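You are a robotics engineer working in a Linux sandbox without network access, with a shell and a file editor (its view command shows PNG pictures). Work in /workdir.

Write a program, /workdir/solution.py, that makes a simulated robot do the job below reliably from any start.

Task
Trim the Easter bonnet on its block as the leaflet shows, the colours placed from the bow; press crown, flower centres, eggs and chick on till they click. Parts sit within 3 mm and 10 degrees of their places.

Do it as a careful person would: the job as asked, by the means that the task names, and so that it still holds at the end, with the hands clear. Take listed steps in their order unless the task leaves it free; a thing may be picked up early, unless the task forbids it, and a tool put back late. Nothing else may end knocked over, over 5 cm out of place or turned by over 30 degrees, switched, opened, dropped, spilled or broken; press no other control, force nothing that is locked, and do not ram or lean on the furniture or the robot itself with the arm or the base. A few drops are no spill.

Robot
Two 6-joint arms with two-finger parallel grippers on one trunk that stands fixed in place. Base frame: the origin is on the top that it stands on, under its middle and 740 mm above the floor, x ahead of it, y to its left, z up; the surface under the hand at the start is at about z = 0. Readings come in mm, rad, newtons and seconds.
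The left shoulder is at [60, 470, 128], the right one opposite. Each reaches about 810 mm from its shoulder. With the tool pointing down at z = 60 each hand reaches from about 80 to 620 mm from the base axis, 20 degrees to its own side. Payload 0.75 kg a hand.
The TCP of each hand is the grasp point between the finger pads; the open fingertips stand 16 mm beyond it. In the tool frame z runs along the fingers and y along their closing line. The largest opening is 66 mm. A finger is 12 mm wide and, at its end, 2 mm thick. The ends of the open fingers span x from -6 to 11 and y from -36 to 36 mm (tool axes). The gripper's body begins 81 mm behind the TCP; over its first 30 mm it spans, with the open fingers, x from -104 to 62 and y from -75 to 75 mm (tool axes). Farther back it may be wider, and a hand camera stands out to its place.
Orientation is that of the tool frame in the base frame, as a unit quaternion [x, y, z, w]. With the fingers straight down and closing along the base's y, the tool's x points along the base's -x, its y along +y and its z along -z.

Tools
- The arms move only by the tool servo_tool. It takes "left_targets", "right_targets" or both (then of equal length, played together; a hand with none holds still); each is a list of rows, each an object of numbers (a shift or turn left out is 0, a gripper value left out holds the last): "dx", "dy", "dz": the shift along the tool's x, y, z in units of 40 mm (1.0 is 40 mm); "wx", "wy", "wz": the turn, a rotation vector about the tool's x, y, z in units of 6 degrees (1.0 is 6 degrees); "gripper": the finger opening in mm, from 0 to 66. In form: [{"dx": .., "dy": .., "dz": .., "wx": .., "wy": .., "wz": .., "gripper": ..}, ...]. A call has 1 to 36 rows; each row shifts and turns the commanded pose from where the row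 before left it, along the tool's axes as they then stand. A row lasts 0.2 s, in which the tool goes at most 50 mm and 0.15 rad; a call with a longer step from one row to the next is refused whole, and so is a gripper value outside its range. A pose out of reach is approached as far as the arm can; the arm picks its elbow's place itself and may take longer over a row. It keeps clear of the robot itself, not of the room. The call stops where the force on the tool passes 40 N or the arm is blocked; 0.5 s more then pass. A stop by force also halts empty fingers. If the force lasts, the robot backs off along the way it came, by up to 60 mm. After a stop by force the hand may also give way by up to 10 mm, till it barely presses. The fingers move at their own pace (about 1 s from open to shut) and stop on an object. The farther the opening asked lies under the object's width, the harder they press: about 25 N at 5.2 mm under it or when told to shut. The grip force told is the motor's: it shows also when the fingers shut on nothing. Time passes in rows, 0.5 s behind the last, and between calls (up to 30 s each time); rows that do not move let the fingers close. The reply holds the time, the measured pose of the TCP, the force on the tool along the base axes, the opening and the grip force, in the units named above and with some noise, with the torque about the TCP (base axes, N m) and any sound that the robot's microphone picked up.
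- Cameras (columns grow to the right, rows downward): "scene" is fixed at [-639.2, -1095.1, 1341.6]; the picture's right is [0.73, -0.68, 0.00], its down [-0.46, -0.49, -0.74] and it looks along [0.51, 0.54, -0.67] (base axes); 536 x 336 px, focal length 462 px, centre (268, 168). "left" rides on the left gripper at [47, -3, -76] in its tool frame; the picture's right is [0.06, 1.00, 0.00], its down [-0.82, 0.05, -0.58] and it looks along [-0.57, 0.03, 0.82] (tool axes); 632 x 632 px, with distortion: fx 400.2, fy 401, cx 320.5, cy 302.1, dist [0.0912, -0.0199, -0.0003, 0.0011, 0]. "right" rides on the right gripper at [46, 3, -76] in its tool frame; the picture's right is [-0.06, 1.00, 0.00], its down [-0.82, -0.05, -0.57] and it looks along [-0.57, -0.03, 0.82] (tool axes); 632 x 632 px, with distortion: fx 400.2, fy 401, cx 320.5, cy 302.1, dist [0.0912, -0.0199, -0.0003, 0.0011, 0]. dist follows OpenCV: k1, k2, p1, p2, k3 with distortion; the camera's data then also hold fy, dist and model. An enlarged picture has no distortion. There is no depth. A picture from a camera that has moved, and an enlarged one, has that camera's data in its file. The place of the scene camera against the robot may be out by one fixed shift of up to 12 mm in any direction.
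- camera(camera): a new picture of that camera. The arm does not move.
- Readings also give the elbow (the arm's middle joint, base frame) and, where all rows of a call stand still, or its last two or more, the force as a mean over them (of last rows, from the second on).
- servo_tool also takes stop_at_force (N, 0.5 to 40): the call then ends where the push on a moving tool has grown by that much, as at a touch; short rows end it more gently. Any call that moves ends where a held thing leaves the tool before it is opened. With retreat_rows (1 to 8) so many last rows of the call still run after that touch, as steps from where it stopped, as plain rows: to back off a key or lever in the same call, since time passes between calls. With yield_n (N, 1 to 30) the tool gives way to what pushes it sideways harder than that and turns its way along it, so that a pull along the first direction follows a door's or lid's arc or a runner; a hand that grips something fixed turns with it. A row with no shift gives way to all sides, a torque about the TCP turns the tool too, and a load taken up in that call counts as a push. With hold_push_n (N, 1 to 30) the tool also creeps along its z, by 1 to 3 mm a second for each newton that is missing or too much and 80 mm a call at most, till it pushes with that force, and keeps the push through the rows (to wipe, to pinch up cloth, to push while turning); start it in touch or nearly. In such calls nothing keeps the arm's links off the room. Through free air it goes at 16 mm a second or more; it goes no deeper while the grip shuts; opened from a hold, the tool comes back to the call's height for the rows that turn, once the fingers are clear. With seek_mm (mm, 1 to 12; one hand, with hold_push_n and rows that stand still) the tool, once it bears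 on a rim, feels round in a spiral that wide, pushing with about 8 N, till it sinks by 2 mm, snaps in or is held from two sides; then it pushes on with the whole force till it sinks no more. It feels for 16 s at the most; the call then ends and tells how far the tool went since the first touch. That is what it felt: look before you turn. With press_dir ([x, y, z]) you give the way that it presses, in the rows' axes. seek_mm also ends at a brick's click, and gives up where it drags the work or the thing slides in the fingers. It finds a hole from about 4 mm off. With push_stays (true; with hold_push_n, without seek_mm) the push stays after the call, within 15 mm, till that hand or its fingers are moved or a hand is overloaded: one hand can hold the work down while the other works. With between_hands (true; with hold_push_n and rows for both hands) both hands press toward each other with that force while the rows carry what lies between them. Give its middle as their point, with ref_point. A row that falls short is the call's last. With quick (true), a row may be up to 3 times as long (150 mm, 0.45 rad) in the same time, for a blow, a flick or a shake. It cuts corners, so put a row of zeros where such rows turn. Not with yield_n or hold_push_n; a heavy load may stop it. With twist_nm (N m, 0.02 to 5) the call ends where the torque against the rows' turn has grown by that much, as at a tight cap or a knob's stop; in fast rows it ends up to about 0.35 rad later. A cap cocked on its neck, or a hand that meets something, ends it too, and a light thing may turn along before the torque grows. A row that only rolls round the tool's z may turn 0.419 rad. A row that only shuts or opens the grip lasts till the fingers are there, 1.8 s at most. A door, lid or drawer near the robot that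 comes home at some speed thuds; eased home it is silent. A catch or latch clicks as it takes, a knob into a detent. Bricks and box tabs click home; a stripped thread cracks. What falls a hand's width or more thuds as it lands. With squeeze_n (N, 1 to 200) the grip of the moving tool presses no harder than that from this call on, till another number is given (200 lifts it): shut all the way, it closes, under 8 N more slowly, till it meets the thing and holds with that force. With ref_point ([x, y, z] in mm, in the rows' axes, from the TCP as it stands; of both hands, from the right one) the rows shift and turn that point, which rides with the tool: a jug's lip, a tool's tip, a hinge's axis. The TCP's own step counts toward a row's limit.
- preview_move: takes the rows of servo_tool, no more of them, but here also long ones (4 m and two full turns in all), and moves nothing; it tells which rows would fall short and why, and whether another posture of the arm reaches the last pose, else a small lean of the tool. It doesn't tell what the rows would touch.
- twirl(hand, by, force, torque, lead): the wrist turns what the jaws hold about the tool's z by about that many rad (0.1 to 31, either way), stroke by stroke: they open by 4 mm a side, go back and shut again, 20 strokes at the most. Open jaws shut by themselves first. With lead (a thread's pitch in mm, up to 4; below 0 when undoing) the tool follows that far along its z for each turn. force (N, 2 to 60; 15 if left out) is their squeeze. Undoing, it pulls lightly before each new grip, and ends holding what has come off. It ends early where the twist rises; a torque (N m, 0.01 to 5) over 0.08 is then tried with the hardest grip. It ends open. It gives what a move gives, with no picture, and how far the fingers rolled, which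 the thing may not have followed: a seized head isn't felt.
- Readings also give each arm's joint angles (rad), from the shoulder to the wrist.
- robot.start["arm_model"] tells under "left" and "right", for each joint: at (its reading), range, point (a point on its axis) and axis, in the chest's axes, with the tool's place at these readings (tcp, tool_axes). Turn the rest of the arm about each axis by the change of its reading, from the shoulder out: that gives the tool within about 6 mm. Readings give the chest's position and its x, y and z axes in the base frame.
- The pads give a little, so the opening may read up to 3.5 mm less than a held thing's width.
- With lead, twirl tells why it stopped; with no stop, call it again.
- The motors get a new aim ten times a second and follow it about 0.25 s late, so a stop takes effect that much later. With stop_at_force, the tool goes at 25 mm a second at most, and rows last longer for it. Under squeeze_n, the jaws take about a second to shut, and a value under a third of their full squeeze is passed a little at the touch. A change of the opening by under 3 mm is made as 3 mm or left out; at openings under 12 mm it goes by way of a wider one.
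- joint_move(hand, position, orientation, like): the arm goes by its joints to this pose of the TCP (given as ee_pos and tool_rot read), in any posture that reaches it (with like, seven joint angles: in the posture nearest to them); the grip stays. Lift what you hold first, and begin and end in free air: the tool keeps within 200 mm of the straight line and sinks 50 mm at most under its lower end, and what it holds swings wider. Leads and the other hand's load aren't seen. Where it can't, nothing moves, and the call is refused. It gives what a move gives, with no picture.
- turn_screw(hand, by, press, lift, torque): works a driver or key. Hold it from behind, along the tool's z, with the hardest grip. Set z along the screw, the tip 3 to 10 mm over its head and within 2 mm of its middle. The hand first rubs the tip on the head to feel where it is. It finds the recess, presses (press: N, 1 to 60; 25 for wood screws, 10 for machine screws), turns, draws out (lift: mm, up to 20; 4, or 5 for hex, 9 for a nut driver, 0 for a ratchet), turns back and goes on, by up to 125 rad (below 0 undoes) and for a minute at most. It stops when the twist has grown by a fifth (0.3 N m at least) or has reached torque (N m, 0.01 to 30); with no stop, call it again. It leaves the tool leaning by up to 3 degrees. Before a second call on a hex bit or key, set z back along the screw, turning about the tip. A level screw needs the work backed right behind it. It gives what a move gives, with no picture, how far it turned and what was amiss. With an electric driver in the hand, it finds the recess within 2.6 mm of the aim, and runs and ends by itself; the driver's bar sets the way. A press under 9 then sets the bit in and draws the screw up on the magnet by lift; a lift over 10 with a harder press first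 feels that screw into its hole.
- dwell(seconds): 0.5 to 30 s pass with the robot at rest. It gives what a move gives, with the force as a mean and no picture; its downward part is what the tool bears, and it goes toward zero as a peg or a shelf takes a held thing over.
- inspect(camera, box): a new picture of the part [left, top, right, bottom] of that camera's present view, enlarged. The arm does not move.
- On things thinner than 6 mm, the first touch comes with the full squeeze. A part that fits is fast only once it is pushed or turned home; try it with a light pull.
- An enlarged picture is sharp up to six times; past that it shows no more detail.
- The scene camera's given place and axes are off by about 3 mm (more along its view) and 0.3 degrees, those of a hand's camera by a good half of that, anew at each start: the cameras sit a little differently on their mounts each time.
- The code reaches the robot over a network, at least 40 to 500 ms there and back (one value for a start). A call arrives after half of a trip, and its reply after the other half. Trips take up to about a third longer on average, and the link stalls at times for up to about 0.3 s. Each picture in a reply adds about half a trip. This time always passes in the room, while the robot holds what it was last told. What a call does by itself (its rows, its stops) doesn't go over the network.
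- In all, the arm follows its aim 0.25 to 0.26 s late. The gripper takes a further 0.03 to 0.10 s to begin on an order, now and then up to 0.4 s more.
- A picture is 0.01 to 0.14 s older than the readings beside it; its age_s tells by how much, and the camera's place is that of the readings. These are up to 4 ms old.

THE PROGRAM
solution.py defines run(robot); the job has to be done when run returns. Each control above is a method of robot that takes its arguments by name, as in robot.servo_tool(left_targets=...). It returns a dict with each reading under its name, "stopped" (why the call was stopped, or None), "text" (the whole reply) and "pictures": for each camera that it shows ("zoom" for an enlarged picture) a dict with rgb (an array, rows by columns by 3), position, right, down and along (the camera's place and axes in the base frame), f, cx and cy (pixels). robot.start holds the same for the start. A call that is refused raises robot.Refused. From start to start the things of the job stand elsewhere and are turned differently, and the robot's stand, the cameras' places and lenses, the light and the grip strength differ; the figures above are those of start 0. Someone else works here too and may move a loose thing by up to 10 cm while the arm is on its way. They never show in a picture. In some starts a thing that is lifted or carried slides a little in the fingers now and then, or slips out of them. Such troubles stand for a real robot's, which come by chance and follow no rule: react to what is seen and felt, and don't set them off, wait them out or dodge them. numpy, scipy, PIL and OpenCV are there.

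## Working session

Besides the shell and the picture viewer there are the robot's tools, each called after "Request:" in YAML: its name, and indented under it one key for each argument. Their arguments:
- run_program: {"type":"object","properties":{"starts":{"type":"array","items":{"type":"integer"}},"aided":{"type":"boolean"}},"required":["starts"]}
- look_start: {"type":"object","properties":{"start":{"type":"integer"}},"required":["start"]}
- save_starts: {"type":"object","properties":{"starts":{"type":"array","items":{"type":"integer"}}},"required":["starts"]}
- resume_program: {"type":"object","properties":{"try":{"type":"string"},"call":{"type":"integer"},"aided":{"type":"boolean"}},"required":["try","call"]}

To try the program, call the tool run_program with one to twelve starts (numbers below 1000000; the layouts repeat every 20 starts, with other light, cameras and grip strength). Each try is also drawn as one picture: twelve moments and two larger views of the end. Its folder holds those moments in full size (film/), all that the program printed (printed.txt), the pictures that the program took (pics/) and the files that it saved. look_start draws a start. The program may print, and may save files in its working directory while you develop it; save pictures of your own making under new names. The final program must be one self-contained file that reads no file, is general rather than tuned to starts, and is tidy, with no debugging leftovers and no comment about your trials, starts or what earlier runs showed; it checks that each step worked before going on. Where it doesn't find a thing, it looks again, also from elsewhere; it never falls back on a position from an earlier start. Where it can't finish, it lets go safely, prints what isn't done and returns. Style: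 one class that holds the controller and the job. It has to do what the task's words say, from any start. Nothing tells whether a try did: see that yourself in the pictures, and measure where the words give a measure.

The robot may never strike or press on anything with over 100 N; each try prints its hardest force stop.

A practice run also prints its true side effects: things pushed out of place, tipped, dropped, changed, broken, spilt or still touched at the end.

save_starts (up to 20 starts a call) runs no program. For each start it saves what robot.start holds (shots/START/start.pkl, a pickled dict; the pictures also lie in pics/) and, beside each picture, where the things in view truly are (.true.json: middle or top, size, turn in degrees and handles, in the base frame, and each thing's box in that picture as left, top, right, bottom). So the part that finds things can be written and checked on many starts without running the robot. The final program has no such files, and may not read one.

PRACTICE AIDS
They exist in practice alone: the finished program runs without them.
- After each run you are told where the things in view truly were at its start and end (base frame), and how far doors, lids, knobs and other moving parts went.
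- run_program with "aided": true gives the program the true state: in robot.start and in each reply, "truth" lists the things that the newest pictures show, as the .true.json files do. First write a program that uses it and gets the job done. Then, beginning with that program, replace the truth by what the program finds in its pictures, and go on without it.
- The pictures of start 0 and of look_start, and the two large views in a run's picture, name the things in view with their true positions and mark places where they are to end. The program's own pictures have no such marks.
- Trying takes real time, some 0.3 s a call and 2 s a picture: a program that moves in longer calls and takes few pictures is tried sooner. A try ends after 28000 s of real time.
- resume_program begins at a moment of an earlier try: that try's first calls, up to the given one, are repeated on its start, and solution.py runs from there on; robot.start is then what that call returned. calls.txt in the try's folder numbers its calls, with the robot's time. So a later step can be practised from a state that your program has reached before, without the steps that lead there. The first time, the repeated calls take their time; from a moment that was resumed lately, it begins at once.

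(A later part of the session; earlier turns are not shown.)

```bash
cd /workdir; cat src/55_look.py
```

```text
    def isolate(self, view, thing, placed=True):
        """The picture without the things that could be taken for this one by their colour, nor what it lies under."""
        brim, crown = self.the("brim"), self.the("crown")
        masked = self.without(view, [other for other in self.things if other is not thing and other.known != LOST
                                     and other is not brim and is_colour(LABEL[other.sort[1]], thing.sort[1])])
        if thing.kind == "nest" and brim.step:
            masked.label = np.where(silhouette(view, RIM, brim.frame), view.label, masked.label)
        if thing.kind == "band" and crown.step:
            hide(masked, CROWN_HEAD, crown.frame)
        if placed and thing.kind != "block" and middle(thing.kind, thing.frame)[2] < 30:
            hide(masked, RIM if brim.step else BLOCK_FACE, shifted(self.the("block").frame, UP * (BLOCK_TOP - 2)))
        return masked

    def look_at(self, place, distance, earlier=(), wish=None, ignored=()):
        """A clear picture of the place from that far: along other lines than the earlier views, or along the wished one."""
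        room, hollow, options = self.room(), self.room(*ignored, hollow=True), []
        leans, rolls = np.meshgrid(np.arange(-30, 46, 15) * DEG, np.arange(-150, 151, 25) * DEG)
        for hand in HANDS:
            rot = downward(heading(place - SHOULDER[hand]), leans.ravel()) @ spin(2, rolls.ravel())
            sight = rot @ unit(np.array([-0.4, 0, 1]))
            tools = pose(place - sight * distance - rot @ self.mounts[hand][:3, 3], rot)
            q = self.solve(tools, hand)
            rays = place - sight[:, None, None] * np.arange(12, 100, 8)[:, None, None]
            blocked = np.clip((10 - clearance(hollow, rays)) / 8, 0, 1)
            cost = norm((q - self.q[hand]) * [1.5, 1.5, 1, 0.5, 0.5, 0.35]) + 3 * (hand != self.hand) + 1.5 * blocked.sum(1)
            cost += 0.2 / np.maximum(self.leeway(q, hand), 0.01) + 6 * np.maximum(sight[:, 2] + 0.8, 0)
            cost += sum(10 * np.maximum(0.7 - norm(sight - unit(place - view.frame[:3, 3])), 0) for view in earlier)
            cost += 0 if wish is None else 10 * norm(sight - unit(wish))
            able = (self.leeway(q, hand) > 0.08) & (leeway_in(room, tools, hand_balls(WIDEST)) > 12)
            options += [(cost[k], hand, q[k]) for k in np.flatnonzero(able)]
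        if not options and distance < 300:
            return self.look_at(place, distance + 50, earlier, wish, ignored)
        if options:
            _, hand, q = min(options, key=lambda option: option[0])
            self.use(hand)
            self.travel(q, WIDEST)
        return self.look()

    def refit(self, thing):
        """Find the resting thing anew from here, about as it was. False if it isn't seen so."""
        view, form, colour = self.isolate(self.look(), thing), SHAPES[thing.kind], thing.sort[1]
        starts = [thing.frame, search(view, form, colour, [thing.frame], 8)[1][0]]
        fits = [fit([view], form, colour, start, [4, 4, 1.2, 0.02, 0.02, 0.05], (12, 6, 4, 2.5, 2)) for start in starts]
        best = max((judge([view], thing.sort, found) for found in fits), key=lambda found: found.quality)
        self.note("refit", thing.kind, best.share, best.filled, gap(best.frame, thing.frame) * [1, 1, 1, 57, 57, 57], best.shown, round(tilt(best.frame) / DEG))
        self.show(view, (thing.kind, best.frame))
        least = 0.33 if thing.kind in CUPS and lean_of(view.tool) > 0.45 else 0.5
        if best.quality < max(0.25, least - 0.1 * len(self.failed)):
            return False
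        if thing.kind == "centre" and not self.failed and belied(view, best.frame):
            return False
        thing.frame = best.frame
        return True

    def borne(self, thing, frame):
        """Whether the part can rest in that pose: not in the air, the table or a seated part, nor on the leaflet's page."""
        place, low = middle(thing.kind, frame), levels(thing.kind, frame).min()
        fall = min(low, clearance(self.room(thing), np.r_[place[:2], low][None]))
        taken = any(other.step and other.sort == thing.sort and norm(middle(other.kind, other.frame) - place) < 12
                    for other in self.things)
        return low > -12 and fall < 15 and not taken and self.heights[cell_of(place + [23, 0, 0])] <= CLUTTER_HEIGHT

    def inspect(self, thing, least=0.35):
        """Look at the thing from two sides, to learn just how it lies. False if it isn't there."""
        form, place, views = SHAPES[thing.kind], middle(thing.kind, thing.frame), []
        for _ in range(2):
            view = self.look_at(place, 135 + 1.4 * form.radius, views, ignored=[thing])
            views.append(self.isolate(view, thing))
        found = examine(views, thing.sort, np.r_[place[:2], max(levels(thing.kind, thing.frame).min(), 0)], 28, tumbled=True)
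        if found:
            self.note("inspect", thing.sort, found.share, found.filled, found.quality, middle(thing.kind, found.frame), round(tilt(found.frame) / DEG), levels(thing.kind, found.frame).min())
            for view in views:
                self.show(view, (thing.kind, found.frame))
        if not found or found.quality < least or not self.borne(thing, found.frame):
            return False
        thing.frame, thing.known = found.frame, SURE
        if thing.kind == "chick" and tilt(thing.frame) < 0.4:
            self.face(thing, views)
        return True

    def face(self, chick, views):
        """Learn which way the standing chick looks, from a picture of its face."""
        for _ in range(4):
            view, frame = max(views, key=lambda view: toward_beak(view, chick.frame)[1]), chick.frame
            for slack in (0.01, 0.01, 0.06):
                frame, clearness = toward_beak(view, frame)
                frame = fit([view], SHAPES["chick"], "gold", frame, [3, 3, 0.7, slack, slack, 0.001], (6, 4, 2.5, 2)).frame
            chick.frame, head = frame, carry(frame, HEAD[None])[0]
            self.note("face", len(views), clearness, heading(chick.frame[:3, 0]) / DEG, tilt(frame) / DEG)
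            self.show(view, ("chick", chick.frame))
            if clearness > 0.35 and unit(view.frame[:3, 3] - head) @ frame[:3, 0] > 0.2:
                break
            earlier, wish = ([], -UP - 0.7 * frame[:3, 0]) if clearness > 0.2 else (views, None)
            views.append(self.look_at(head, 140, earlier, wish, [chick]))

    def sweep(self, place):
        """Pictures of the table round the place, then under the bonnet's brim, then all over."""
        views, block = [], self.the("block").frame[:3, 3]
        for _ in range(3):
            views.append(self.look_at(place, 290, views))
            yield views[-1]
        for way in circle(1, 0, 5):
            yield self.look_at(block + 85 * way + 20 * UP, 220, wish=-way - UP)
        for hand in sorted(HANDS, key=lambda hand: hand != self.hand):
            for where in LOOKOUTS:
                self.use(hand)
                self.travel(lookout(hand, *where), WIDEST)
                yield self.look()

    def locate(self, thing):
        """Make sure of how the thing lies; if it isn't where it was, search for it."""
        if thing.known != LOST and self.inspect(thing):
            return
        thing.known, tried = LOST, []
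        sorts = [sort for sort in COUNT if sort[1] == thing.sort[1]]
        for view in self.sweep(np.r_[thing.frame[:2, 3], 20]):
            sightings = spot(self.isolate(view, thing, False), sorts, 0, True, self.the("block").frame[:3, 3])
            self.note("sweep", thing.sort, *[(found.sort[0], round(found.quality, 2), middle(found.sort[0], found.frame).round(), round(tilt(found.frame) / DEG)) for found in sightings])
            self.show(view, *[(found.sort[0], found.frame) for found in sightings])
            for found in sorted(sightings, key=lambda found: -found.quality):
                before = sum(clash(found, other) for other in tried)
                if found.sort == thing.sort and self.borne(thing, found.frame) and before < 3:
                    thing.frame = found.frame
                    if self.inspect(thing, 0.32 - 0.07 * before):
                        return self.unmap(thing)
                    tried.append(found)
        raise RuntimeError(f"the {thing.sort[1]} {thing.kind} is nowhere to be seen")

    def unmap(self, thing):
        """Take the thing off the map, if it was put down there as clutter."""
        form, place = SHAPES[thing.kind], middle(thing.kind, thing.frame)
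        if self.heights[cell_of(place)] == CLUTTER_HEIGHT:
            paint(self.heights, circle(form.radius + form.height, 0, at=place), levels(thing.kind, thing.frame).min(), np.minimum)
            self.field = distance_field(self.heights)

    def check_hold(self, view):
        """Find anew how the part sits in the fingers."""
        thing, local = self.held, altered(view, frame=self.mounts[self.hand])
        form, colour = SHAPES[thing.kind], thing.sort[1]
        if thing.kind in SOFT:
            form = squashed(form, thing.hold[1, :3], min(1, (self.opening[self.hand] + 1.7) / thing.width))

        def fitted(start, slack):
            return judge([local], thing.sort, fit([local], form, colour, start, slack, (12, 6, 4, 2.5, 2)), form)

        fits = [fitted(thing.hold, [2, 0.7, 1, 0.02, 0.08, 0.05])]
        if fits[0].quality < 0.8 * thing.hold_quality:
            pivot = pose(FINGERTIP - UP * 5)
            swung = pivot @ pose(rot=spin(1, np.arange(-70, 71, 10) * DEG)) @ inv(pivot) @ thing.hold
            scores, starts = map(np.concatenate, zip(*(search(local, form, colour, [start], 10) for start in swung)))
            fits += [fitted(start, [4, 0.7, 4, 0.05, 0.15, 0.1]) for start in starts[np.argsort(-scores)[:4]]]
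            self.note("searched")
        found = max(fits, key=lambda found: found.quality)
        self.note("hold", found.share, found.filled, gap(found.frame, thing.hold) * [1, 1, 1, 57, 57, 57], self.opening[self.hand])
        self.show(view, (form, view.tool @ found.frame))
        if self.opening[self.hand] < 0.4 * thing.width or found.filled < 0.35 or found.share < 0.3:
            thing.known = ROUGH
            raise RuntimeError("the part isn't in the fingers as it was")
        thing.hold, thing.hold_quality = found.frame, found.quality

    def move_bonnet(self, frame):
        """Take that for the brim's pose, and so for that of the block and all that sits on it."""
        self.the("brim").frame = frame
        self.the("block").frame = pose(frame[:3, 3] * [1, 1, 0])
        for thing in self.things:
            if thing.step:
                thing.frame = self.seat(thing.step)

    def check_bonnet(self, views):
        """Find the brim on the block anew, near to where it was. False if the pictures don't show it there."""
        brim, held = self.the("brim"), [self.held] if self.held else []
        on_top = [thing for thing in self.things if thing.step and thing is not brim]
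        frame = standing([*brim.frame[:2, 3], BLOCK_TOP], heading(brim.frame[:3, 0]))
        masked = [self.without(view, on_top + held) for view in views]
        rim = fit(masked, RIM, "straw", frame, BRIM_SLACK, (16, 8, 4, 2))
        form, frame = trimmed(brim, on_top), standing([*rim.frame[:2, 3], BLOCK_TOP], heading(frame[:3, 0]))
        masked = [self.without(view, [thing for thing in on_top if thing.kind in ("centre", "chick")] + held) for view in views]
        frame = frame @ pose(rot=spin(2, brim_turn(masked, form, frame)))
        found = fit(masked, form, "straw", frame, BRIM_SLACK, (6, 3, 2, 2))
        self.note("bonnet", rim.share, rim.points, gap(found.frame, brim.frame) * [1, 1, 1, 57, 57, 57], found.frame[2, 3])
        self.show(views[-1], (form, found.frame), *([(self.held.kind, views[-1].tool @ self.held.hold)] if self.held else []))
        if rim.share > 0.4:
            self.move_bonnet(found.frame)
        return rim.share > 0.4

    def review(self):
        """Make sure of where the block stands, and of where the bow of the brim on it points."""
        block, brim, views = self.the("block"), self.the("brim"), []
        if not brim.step:
            return self.locate(block)
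        for _ in range(5):
            view = self.look_at(brim.frame[:3, 3], 270, views)
            views.append(view)
            level = standing([*brim.frame[:2, 3], BLOCK_TOP], heading(brim.frame[:3, 0]))
            starts = level, search(view, RIM, "straw", [level], 110)[1][0]
            rim = max((fit([view], RIM, "straw", start, BRIM_SLACK, (24, 12, 6, 3, 2)) for start in starts), key=lambda rim: rim.points)
            frame = toward_bow(view, rim.frame)
            self.note("review", rim.share, rim.points, frame is not None and gap(frame, brim.frame) * [1, 1, 1, 57, 57, 57])
            if frame is not None and rim.share > 0.3:
                self.move_bonnet(frame)
                if self.check_bonnet([view]):
                    block.known = SURE
                    return
        if not self.the("crown").step:
            brim.step, brim.known = None, LOST
        raise RuntimeError("the brim and its bow aren't to be seen on the block")

    def in_place(self, thing, step):
        """Whether the part is where the step wants it, or needs only to be pressed down."""
        off = gap(thing.frame, self.seat(step, thing.frame))
        twisted = thing.kind in (*CUPS, "chick") and abs(off[5]) > min(5 + len(self.failed), 8) * DEG
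        self.note("in_place", thing.kind, off * [1, 1, 1, 57, 57, 57])
        return (norm(off[:2]) < 4 and -4 < off[2] < (8 if thing.kind in CLICKING else 3)
                and tilt(thing.frame) < 8 * DEG and not twisted)

    def check_seat(self, thing, step):
        """Whether the part that was just let go is seen to sit in its place."""
        view, seat = self.look(), self.seat(step, thing.frame)
        if not self.check_bonnet([self.without(view, [thing])]):
            return False
        view = self.isolate(view, thing)
        found = fit([view], SHAPES[thing.kind], thing.sort[1], seat, [3, 3, 1.5, 0.05, 0.05, 0.2], (12, 6, 4, 2.5, 2))
        self.note("seat", thing.kind, judge([view], thing.sort, found).share, found.filled)
        self.show(view, (thing.kind, found.frame))
        thing.frame = found.frame
        return judge([view], thing.sort, found).quality > 0.45 and self.in_place(thing, step)

    def check_below(self, view, step):
        """Make sure that the part is still there on which this step's part is to lie."""
        for thing in sorted(self.stack(step), key=lambda thing: thing.frame[2, 3])[-1:]:
            share = coloured(self.without(view, [self.held]), thing.sort, thing.frame)
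            self.note("below", thing.sort, share)
            if share is not None and share < 0.15:
                thing.step, thing.known = None, LOST
                raise RuntimeError(f"the {thing.sort[1]} {thing.kind} is gone from its place")
```

```bash
cd /workdir; cat src/60_plan.py src/65_handle.py
```

```text
    # ------------------------------------------------------------ planning

    def effort(self, hand, tools, openings, room):
        """What it costs the hand to work at these poses: near its limits, leaning, close to things or where it has failed."""
        cost, able = np.full(len(tools), np.inf), np.flatnonzero(lean_of(tools) < MAX_LEAN)
        openings = np.broadcast_to(openings, len(tools))[able]
        spare = np.minimum(*(self.leeway(self.solve(shifted(tools[able], UP * lift), hand), hand) for lift in (0, HOVER + 10)))
        for opening in np.unique(openings[spare > 0.04]):
            mine = (spare > 0.04) & (openings == opening)
            chosen = tools[able[mine]]
            free = leeway_in(room, chosen, hand_balls(opening))
            cost[able[mine]] = 0.4 / spare[mine] + 3 * lean_of(chosen) ** 2 + np.where(free > -4.5, 5 * np.exp(-free / 2), np.inf)
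        for tool in (tool for which, tool in self.failed if which == hand):
            cost += 5 * np.exp(-(norm(tools[:, :3, 3] - tool[:3, 3]) / 20) ** 2 - (angle_between(tools, tool) / 0.4) ** 2)
        return cost

    def room_for(self, thing, hollow=False):
        """All that is in the way of taking the part: not what lies in it, nor the flowers that it lies in."""
        return self.room(thing, *(other for other in self.things if rides(thing, other) or rides(other, thing)), hollow=hollow)

    def takings(self, thing, frame):
        """For each hand, the grips on the part in that pose, its width in them and their cost; of a held part, its hold."""
        if thing is self.held and frame is thing.frame:
            return {self.hand: ((frame @ inv(thing.hold))[None], np.array([thing.width]), np.zeros(1))}
        tools, widths = grips(thing.kind, frame)
        room, options = self.room_for(thing), {}
        lifts = np.array([0, 3, 6] if frame is thing.frame and tilt(frame) > 0.5 else [0])
        end_on = (np.abs((tools[:, :3, 2] - 0.47 * tools[:, :3, 0]) @ frame[:3, 2]) > 0.95) * (tilt(frame) > 1)
        for hand in HANDS:
            costs = np.array([self.effort(hand, shifted(tools, UP * lift), astride(widths), room) + lift ** 2 / 3 for lift in lifts])
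            cost = costs.min(0) + 2 * end_on + 0.3 * (hand != self.hand)
            options[hand] = shifted(tools, np.outer(lifts[costs.argmin(0)], UP)), widths, cost
        return options

    def best_move(self, thing, frame, goals, onward, room, seating=False):
        """The cheapest way to take the part from that pose and put it at one of the goals, each with its onward cost."""
        best = SimpleNamespace(cost=np.inf)
        for hand, (tools, widths, taking) in self.takings(thing, frame).items():
            able = np.flatnonzero(taking < best.cost)
            puts = goals[:, None] @ inv(frame) @ tools[able]
            cost = self.effort(hand, puts.reshape(-1, 4, 4), np.tile(astride(widths[able], 5), len(goals)), room)
            cost = cost.reshape(puts.shape[:2]) + taking[able] + np.reshape(onward, (-1, 1))
            cost += 0.1 * np.arccos(np.clip(np.sum(puts[..., :3, 1] * tools[able, :3, 1], -1), -1, 1))
            if seating:
                cost += np.where(lean_of(puts) < SEAT_LEAN + 0.1 * bool(self.held), 10 * lean_of(puts) ** 2, np.inf)
            if cost.size and cost.min() < best.cost:
                goal, k = np.unravel_index(cost.argmin(), cost.shape)
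                best = SimpleNamespace(cost=cost.min(), hand=hand, tool=tools[able[k]], width=widths[able[k]], goal=goals[goal],
                                       seating=seating)
        return best

    def free_spots(self, thing, count=7):
        """Open places on the table, away from the bonnet but near to it and to the part."""
        spots = np.array([[x, y, 0.] for x in range(110, 480, 15) for y in range(-330, 560, 15)])
        room, block = self.room(thing), self.the("block").frame[:3, 3]
        free = np.minimum(clearance(room, spots[:, None]), norm(spots - block) - 105)
        score = np.minimum(free, 75) - 0.07 * (norm(spots - block) + norm(spots - thing.frame[:3, 3]))
        chosen = []
        for k in np.argsort(-score):
            if free[k] >= min(SHAPES[thing.kind].radius + 12, free.max()) and all(norm(spots[k] - spot) > 90 for spot in chosen):
                chosen.append(spots[k])
        return np.array(chosen[:count])

    def stack(self, step):
        """The cups that are on this step's pin."""
        return [thing for thing in self.things if thing.step and thing.step[1] == step[1] and thing.kind in (*CUPS, "nest")]

    def seat(self, step, like=None):
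        """Where the step's part belongs; of the poses that are right, the one most like the given one."""
        brim = self.the("brim")
        frame = seat_of(step, brim.frame if brim.step else pose(self.the("block").frame[:3, 3] + UP * BLOCK_TOP))
        return frame if like is None else most_like(variants(step[0][0], frame), like)

    def plan(self, thing, step):
        """The part's next move: to its seat if it is due, else upright onto the table, else to lie better than it does."""
        kind, due = thing.kind, thing.sort == step[0]
        step = next(own for own in [step, *STEPS] if own[0] == thing.sort)
        seats, room, seat_room = variants(kind, self.seat(step)), self.room(thing), self.room(thing, *self.stack(step))
        moves = [self.best_move(thing, thing.frame, seats, 0, seat_room, True)] if due else []
        if moves and moves[0].cost < (np.inf if kind == "brim" else 12):
            return moves[0]
        spots, yaws = self.free_spots(thing), np.arange(24) * np.pi / 12
        onward = [6 + min(self.best_move(thing, standing(spot, 0), seats, 0, seat_room, True).cost, 25) for spot in spots]
        uprights = np.array([standing(spot, yaws) for spot in spots])
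        moves.append(self.best_move(thing, thing.frame, uprights.reshape(-1, 4, 4), np.repeat(onward, len(yaws)), room))
        if min(move.cost for move in moves) > 30 and tilt(thing.frame) > 0.5:
            for k in np.argsort(onward)[:3]:
                if kind in ROLLING:
                    goals = tipped(kind, thing.frame, LYING[kind], spots[k], yaws[::2])
                    later = [6 + self.best_move(thing, goal, uprights[k], onward[k], room).cost for goal in goals]
                else:
                    tips = np.linspace(0.4, tilt(thing.frame), 6)
                    tips = np.array([80, 90, 100, 112]) * DEG if upturned(kind, thing.frame) else tips
                    goals = tipped(kind, thing.frame, tips, spots[k], yaws[::2, None]).reshape(-1, 4, 4)
                    later = onward[k] + 10 + 12 * tilt(goals) + 60 * np.maximum(tilt(goals) - np.pi / 2, 0) * (kind in CUPS)
                moves.append(self.best_move(thing, thing.frame, goals, later, room))
        self.note("plan", np.array([move.cost for move in moves]))
        return min(moves, key=lambda move: move.cost)

    def plan_nudge(self, thing):
        """The hand, and the two ends of a stroke of its shut fingers that pushes the part toward open ground."""
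        form, place = SHAPES[thing.kind], middle(thing.kind, thing.frame)
        size, floor = max(form.radius, form.height / 2), max(levels(thing.kind, thing.frame).min(), 0)
        full, solid, hollow = self.room(), self.room_for(thing), self.room_for(thing, True)
        rots = downward(np.arange(12)[:, None] * np.pi / 6, np.array([0, 25, 45]) * DEG).reshape(-1, 3, 3)
        options = []
        for way, (back, ahead) in product(circle(1, 0, 24), ((size + 7, 30), (size + 7, 60), (60, 60))):
            track = place + np.outer(np.linspace(10, ahead, 5), way)
            tight = max(0, min(form.radius, form.height / 2) - 3 - clearance(hollow, track))
            gain = min(clearance(solid, track[-1:]) - size, 25) - 5 * tight
            tips = np.r_[place[:2], floor + 6] + np.outer(np.linspace(-back, ahead - size, 6), way)
            tools = pose(tips[:, None] - rots @ FINGERTIP, rots)
            for hand in HANDS:
                costs = self.effort(hand, tools[1:].reshape(-1, 4, 4), 0, hollow).reshape(5, -1).max(0)
                costs += self.effort(hand, tools[0], 0, full)
                options.append((costs.min() - gain, hand, *tools[[0, -1], costs.argmin()]))
        cost, *stroke = min(options, key=lambda option: option[0])
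        self.note("nudge", cost, place, stroke[0], gap(stroke[2], stroke[1])[:3], lean_of(stroke[1]) / DEG)
        if cost == np.inf:
            raise RuntimeError(f"the {thing.sort[1]} {thing.kind} can't be reached")
        return stroke

    # ------------------------------------------------------------ handling

    def pick(self, thing, move):
        """Look at the part from close by, take it and lift it. False if it wasn't as expected."""
        def grip_on_it():
            return most_like(grips(thing.kind, thing.frame)[0], move.tool)

        self.use(move.hand)
        tool, lift = move.tool, UP * (move.tool[2, 3] - grip_on_it()[2, 3])
        above = UP * (np.max(posts_of(thing)[:1 if thing.kind == "crown" else None, 3]) + 6 - carry(tool, FINGERTIP[None])[0, 2])
        self.travel(self.near(shifted(tool, UP * (110 if thing.kind == "brim" else HOVER))), astride(move.width))
        for stage in range(4):
            if not self.refit(thing):
                return False
            aimed, tool = tool, shifted(grip_on_it(), lift)
            if norm(gap(tool, move.tool)[:3]) > 12:
                return False
            if stage and norm(gap(tool, aimed)[:2]) < 1:
                break
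            self.settle(shifted(tool, above), tolerance=0.7)
        left = self.lower(tool, 2.5 * upturned(thing.kind, thing.frame))
        self.relax()
        if left > 3 + (len(self.failed) > 1) or not self.refit(thing):
            self.note("not down", left)
            return False
        self.grip(SOFT.get(thing.kind, 0) * move.width)
        self.note("gripped", thing.kind, left, self.opening[self.hand], self.reply[self.hand + "_finger_force"], gap(self.tool(), tool)[:3])
        if not (0.6 if thing.kind in SOFT else 0.85) * move.width - 2 < self.opening[self.hand] < move.width + 4:
            self.set_fingers(astride(move.width), 2)
            return False
        self.held, thing.hold, thing.hold_quality, thing.width = thing, inv(self.tool()) @ thing.frame, 0.7, move.width
        thing.hold[1, 3] -= middle(thing.kind, thing.hold)[1]
        self.rise(30)
        self.check_hold(self.look())
        return True

    def nudge(self, thing):
        """Push a part that can't be gripped where it lies."""
        hand, start, end = self.plan_nudge(thing)
        self.failed.append((hand, start))
        self.use(hand)
        self.travel(self.near(shifted(start, UP * HOVER)))
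        self.grip()
        self.settle(shifted(start, UP * 25), tolerance=1.5)
        thing.known = ROUGH
        if self.lower(start) < 5:
            thing.frame = shifted(thing.frame, 0.5 * gap(end, start)[:3])
            self.glide(end, 4, may_stop=True)
            self.glide(start, 8)
        self.rise(HOVER)

    def let_go(self, height=HOVER):
        """Open the fingers a little and draw them off upward."""
        self.relax()
        thing, self.held = self.held, None
        thing.frame, thing.known = self.tool() @ thing.hold, ROUGH
        self.set_fingers(max(self.opening[self.hand] + 4.5, thing.width + 3.5), 2)
        self.rise(height, 7)

    def put(self, goal):
        """Set the held part down on the table."""
        thing = self.held
        self.travel(self.near(shifted(goal, UP * 25) @ inv(thing.hold)))
        if thing.known == SURE:
            self.check_hold(self.look())
        tool = goal @ inv(thing.hold)
        if lean_of(tool) > MAX_LEAN + 0.1:
            return
        self.settle(shifted(tool, UP * 8), tolerance=5)
        left = self.lower(tool, 1.)
        self.note("put", left, gap(self.tool() @ thing.hold, goal) * [1, 1, 1, 57, 57, 57])
        steady = thing.known == SURE and left < 3 and tilt(goal) < 0.01 and thing.kind != "chick"
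        self.let_go(35)
        if steady:
            thing.frame, thing.known = standing([*thing.frame[:2, 3], 0], heading(thing.frame[:3, 0])), SURE

    def set_down(self):
        """Lay the held part on the table, however it sits in the fingers."""
        thing, spots = self.held, self.free_spots(self.held)
        tools = pose(spots + UP * 60, downward(heading(spots - SHOULDER[self.hand])))
        tool = tools[np.argmin(self.effort(self.hand, tools, WIDEST, self.room()))]
        fall = min(levels(thing.kind, tool @ thing.hold).min(), carry(tool, FINGERTIP[None])[0, 2] - 3)
        self.put(shifted(tool @ thing.hold, -UP * fall))

    def sighting(self, tool, point):
        """The tool's pose, shifted sideways so that its camera sees the point past what it holds."""
        camera, ray = (tool @ self.mounts[self.hand])[:3, 3], tool[:3, 2] - 0.1 * tool[:3, 0]
        return shifted(tool, point - camera - ray * (point[2] - camera[2]) / ray[2])

    def slip_on(self, step, goal):
        """Bring the held part over its pin or post and lower it to its seat. False if it doesn't get there."""
        thing, (height, tip, _) = self.held, SEATS[self.held.kind]
        on_brim, clear, views = thing.kind != "brim", tip - height, []
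        misses = sum(norm((tool @ thing.hold - goal)[:3, 3]) < 8 for _, tool in self.failed)
        aside = spin(2, 2.4 * misses)[:, 0] * np.clip(misses - 1, 0, 1.5)

        def seat(lift):
            return shifted(self.seat(step, goal), UP * lift + aside * (lift > 0))

        def over(lift):
            return seat(lift) @ inv(thing.hold)

        for stage in range(2):
            if stage:
                self.travel(self.near(over(clear + 20)))
                self.glide(over(clear + 10))
            else:
                outlooks = np.array([self.near(self.sighting(over(clear + lift), seat(clear)[:3, 3]) if on_brim else over(clear + lift))
                                     for lift in range(23, 100, 8)])
                self.travel(outlooks[np.argmax(np.minimum(self.headroom(outlooks), 12))])
            views.append(self.look())
            self.check_hold(views[-1])
            if on_brim and not self.check_bonnet(views) and stage:
                self.the("block").known = ROUGH
                return False
            if lean_of(over(0)) > SEAT_LEAN + 0.15:
                return False
        self.check_below(views[0], step)
        self.settle(over(clear + 5), thing.hold[:3, 3])
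        self.lower(over(clear - 8))
        self.check_hold(self.look())
        off = gap(self.tool() @ thing.hold, seat(clear - 8))
        self.note("entered", off * [1, 1, 1, 57, 57, 57], self.reply[self.hand + "_force"])
        if off[2] < 4 and norm(off[3:5]) < 0.15:
            left = self.lower(over(0), 1.5) if thing.kind != "chick" else 0
            self.note("lowered", left, gap(self.tool(), over(0)) * [1, 1, 1, 57, 57, 57], self.reply[self.hand + "_force"])
            if left < 3.5 or self.clicked:
                return True
        self.rise(over(clear + 15)[2, 3] - self.tool()[2, 3], 5)
        if not on_brim:
            self.the("block").known = ROUGH
        return False

    def press(self, sideways):
        """Push down, harder and harder, till there is a click; give up if the hand slides off sideways by that much."""
        start = self.tool()
        for _ in range(12):
            moved = gap(self.tool(), start)
            if self.clicked or self.reply[self.hand + "_force"][2] > 32 or moved[2] < -10 or norm(moved[:2]) > sideways:
                break
            if not self.sink(3, may_stop=True):
                break
            self.note("press", gap(self.tool(), start)[:3], self.reply[self.hand + "_force"])

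    def tap(self, thing, step):
        """Press the part on its pin home with the fingertips. True if it clicked."""
        point, opening = CLICKING[thing.kind]
        rots = downward(np.arange(24)[:, None] * np.pi / 12, LEANS[[0, 1, 3]]).reshape(-1, 3, 3)

        def tools():
            return pose(carry(thing.frame, point[None]) - rots @ FINGERTIP, rots)

        room = self.room(thing, *self.stack(step))
        costs = [self.effort(hand, tools(), opening, room) + 10 * lean_of(tools()) ** 2 + (hand != self.hand) for hand in HANDS]
        side, k = np.unravel_index(np.argmin(costs), np.shape(costs))
        self.failed.append((HANDS[side], tools()[k]))
        self.use(HANDS[side])
        self.travel(self.near(shifted(tools()[k], UP * HOVER)))
        self.clicked = False
        self.refit(thing)
        self.set_fingers(opening, 2, squeeze_n=200)
        self.settle(shifted(tools()[k], UP * 5), tolerance=0.7)
        self.lower(tools()[k], 1.)
        self.press(5)
        self.relax()
        self.rise(35)
        return self.clicked

    # ------------------------------------------------------------ the steps

    def undone(self):
        return [step for step in STEPS if all(thing.step != step for thing in self.things)]

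    def tick_off(self, thing, step):
        thing.frame, thing.step, thing.known, self.failed = self.seat(step, thing.frame), step, SURE, []
        if thing.kind == "brim":
            self.the("block").known = ROUGH
        self.note("DONE", step)

    def next_part(self, step):
        """The part to deal with next: one astray on the bonnet or under its brim, else the step's own or what lies in that."""
        block = self.the("block").frame[:3, 3]
        loose = [thing for thing in self.things if not thing.step and thing.kind != "block"]
        own = [thing for thing in loose if thing.sort == step[0]]
        urgent = [thing for thing in own if thing.known == LOST]
        urgent += [thing for thing in loose if thing.known != LOST and thing.kind != "brim"
                   and norm((middle(thing.kind, thing.frame) - block)[:2]) < 95 + SHAPES[thing.kind].radius]
        thing = urgent[0] if urgent else own[0] if len(own) == 1 else min(own, key=lambda thing: self.plan(thing, step).cost)
        return next((other for other in loose if LOST not in (thing.known, other.known) and rides(other, thing)), thing)

    def fetch(self, step):
        """With empty hands, do what the step calls for next: look for its part, press it home, free it or pick it up."""
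        thing = self.next_part(step)
        if thing.known != SURE:
            self.locate(thing)
        elif thing.sort == step[0] and self.in_place(thing, step):
            if thing.kind in CLICKING and not any(self.tap(thing, step) for _ in range(3)):
                print(f"The {thing.sort[1]} {thing.kind} was pressed hard, but no click was heard.")
            self.tick_off(thing, step)
        else:
            move, place = self.plan(thing, step), middle(thing.kind, thing.frame)
            misses = sum(norm(tool[:3, 3] - place) < 45 for _, tool in self.failed)
            self.note("move", step, thing.sort, move.cost, *([move.hand, move.seating, lean_of(move.tool) / DEG, tilt(move.goal) / DEG] if move.cost < np.inf else []), place, tilt(thing.frame) / DEG)
            if move.cost > 90 or misses % 5 == 4:
                return self.nudge(thing)
            self.failed.append((move.hand, move.tool))
            if self.pick(thing, move):
                self.failed.pop()
            else:
                thing.known = ROUGH
                self.rise(35)

    def deliver(self, step):
        """Seat the held part, or put it down where it can be taken better."""
        thing, self.clicked = self.held, False
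        move = self.plan(thing, step) if thing.known == SURE == self.the("block").known else None
        if move is None or move.cost == np.inf:
            self.set_down()
        elif not move.seating:
            self.put(move.goal)
        elif not self.slip_on(step, move.goal):
            self.failed.append((self.hand, move.goal @ inv(thing.hold)))
        else:
            if thing.kind in CLICKING and thing.kind != "chick" and not self.clicked:
                self.grip()
                self.press(3)
            self.let_go()
            if self.clicked if thing.kind in CLICKING else thing.kind == "brim" or self.check_seat(thing, step):
                self.tick_off(thing, step)

    def advance(self):
        """Take the next action toward the first step that isn't done."""
        if self.held:
            self.deliver(self.undone()[0])
        elif self.the("block").known != SURE:
            self.review()
        else:
            self.fetch(self.undone()[0])

    def withdraw(self):
        """Put down what is held, and bring the hand up out of the way."""
        if self.held:
            self.set_down()
        self.travel(lookout(self.hand, *HOME), WIDEST)

    def recover(self):
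        """After a mishap, feel whether the part is still in the fingers, and draw the hand up."""
        thing = self.held
        if thing:
            self.set_fingers(0, 8)
            if self.opening[self.hand] < 0.4 * thing.width:
                self.held, thing.frame, thing.known = None, self.tool() @ thing.hold, LOST
                self.set_fingers(astride(thing.width, 4), 2)
        if self.leeway(self.q[self.hand]) < 0:
            self.sink(-50, 10, may_stop=True)
        elif self.tool()[2, 3] < 200:
            self.rise(30)
        if self.held and thing.known == SURE:
            self.check_hold(self.look())

    def attempt(self, action):
        """Carry out the action, after recovering from an earlier mishap. False if there is a new one."""
        try:
            if self.mishap:
                self.mishap = None
                self.recover()
            action()
        except MISHAPS + (self.robot.Refused,) as mishap:
            self.note("MISHAP", mishap, self.held and self.held.sort, self.tool()[:3, 3])
            self.mishap = str(mishap) or "an error"
        return not self.mishap

    def work(self):
        """Go through the steps till all are done or one has had all its tries; at the end the hands are empty and clear."""
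        if any(self.attempt(self.survey) for _ in range(3)):
            spent = Counter()
            while (steps := self.undone()) and spent[steps[0]] < PATIENCE:
                spent[steps[0]] += 1 if self.attempt(self.advance) else 3
            any(self.attempt(self.withdraw) for _ in range(5))
        if self.mishap:
            print("Stopped:", self.mishap)
        for (kind, colour), _ in self.undone():
            print(f"Not done: the {colour} {kind} isn't in its place.")


def run(robot):
    Milliner(robot).work()
```

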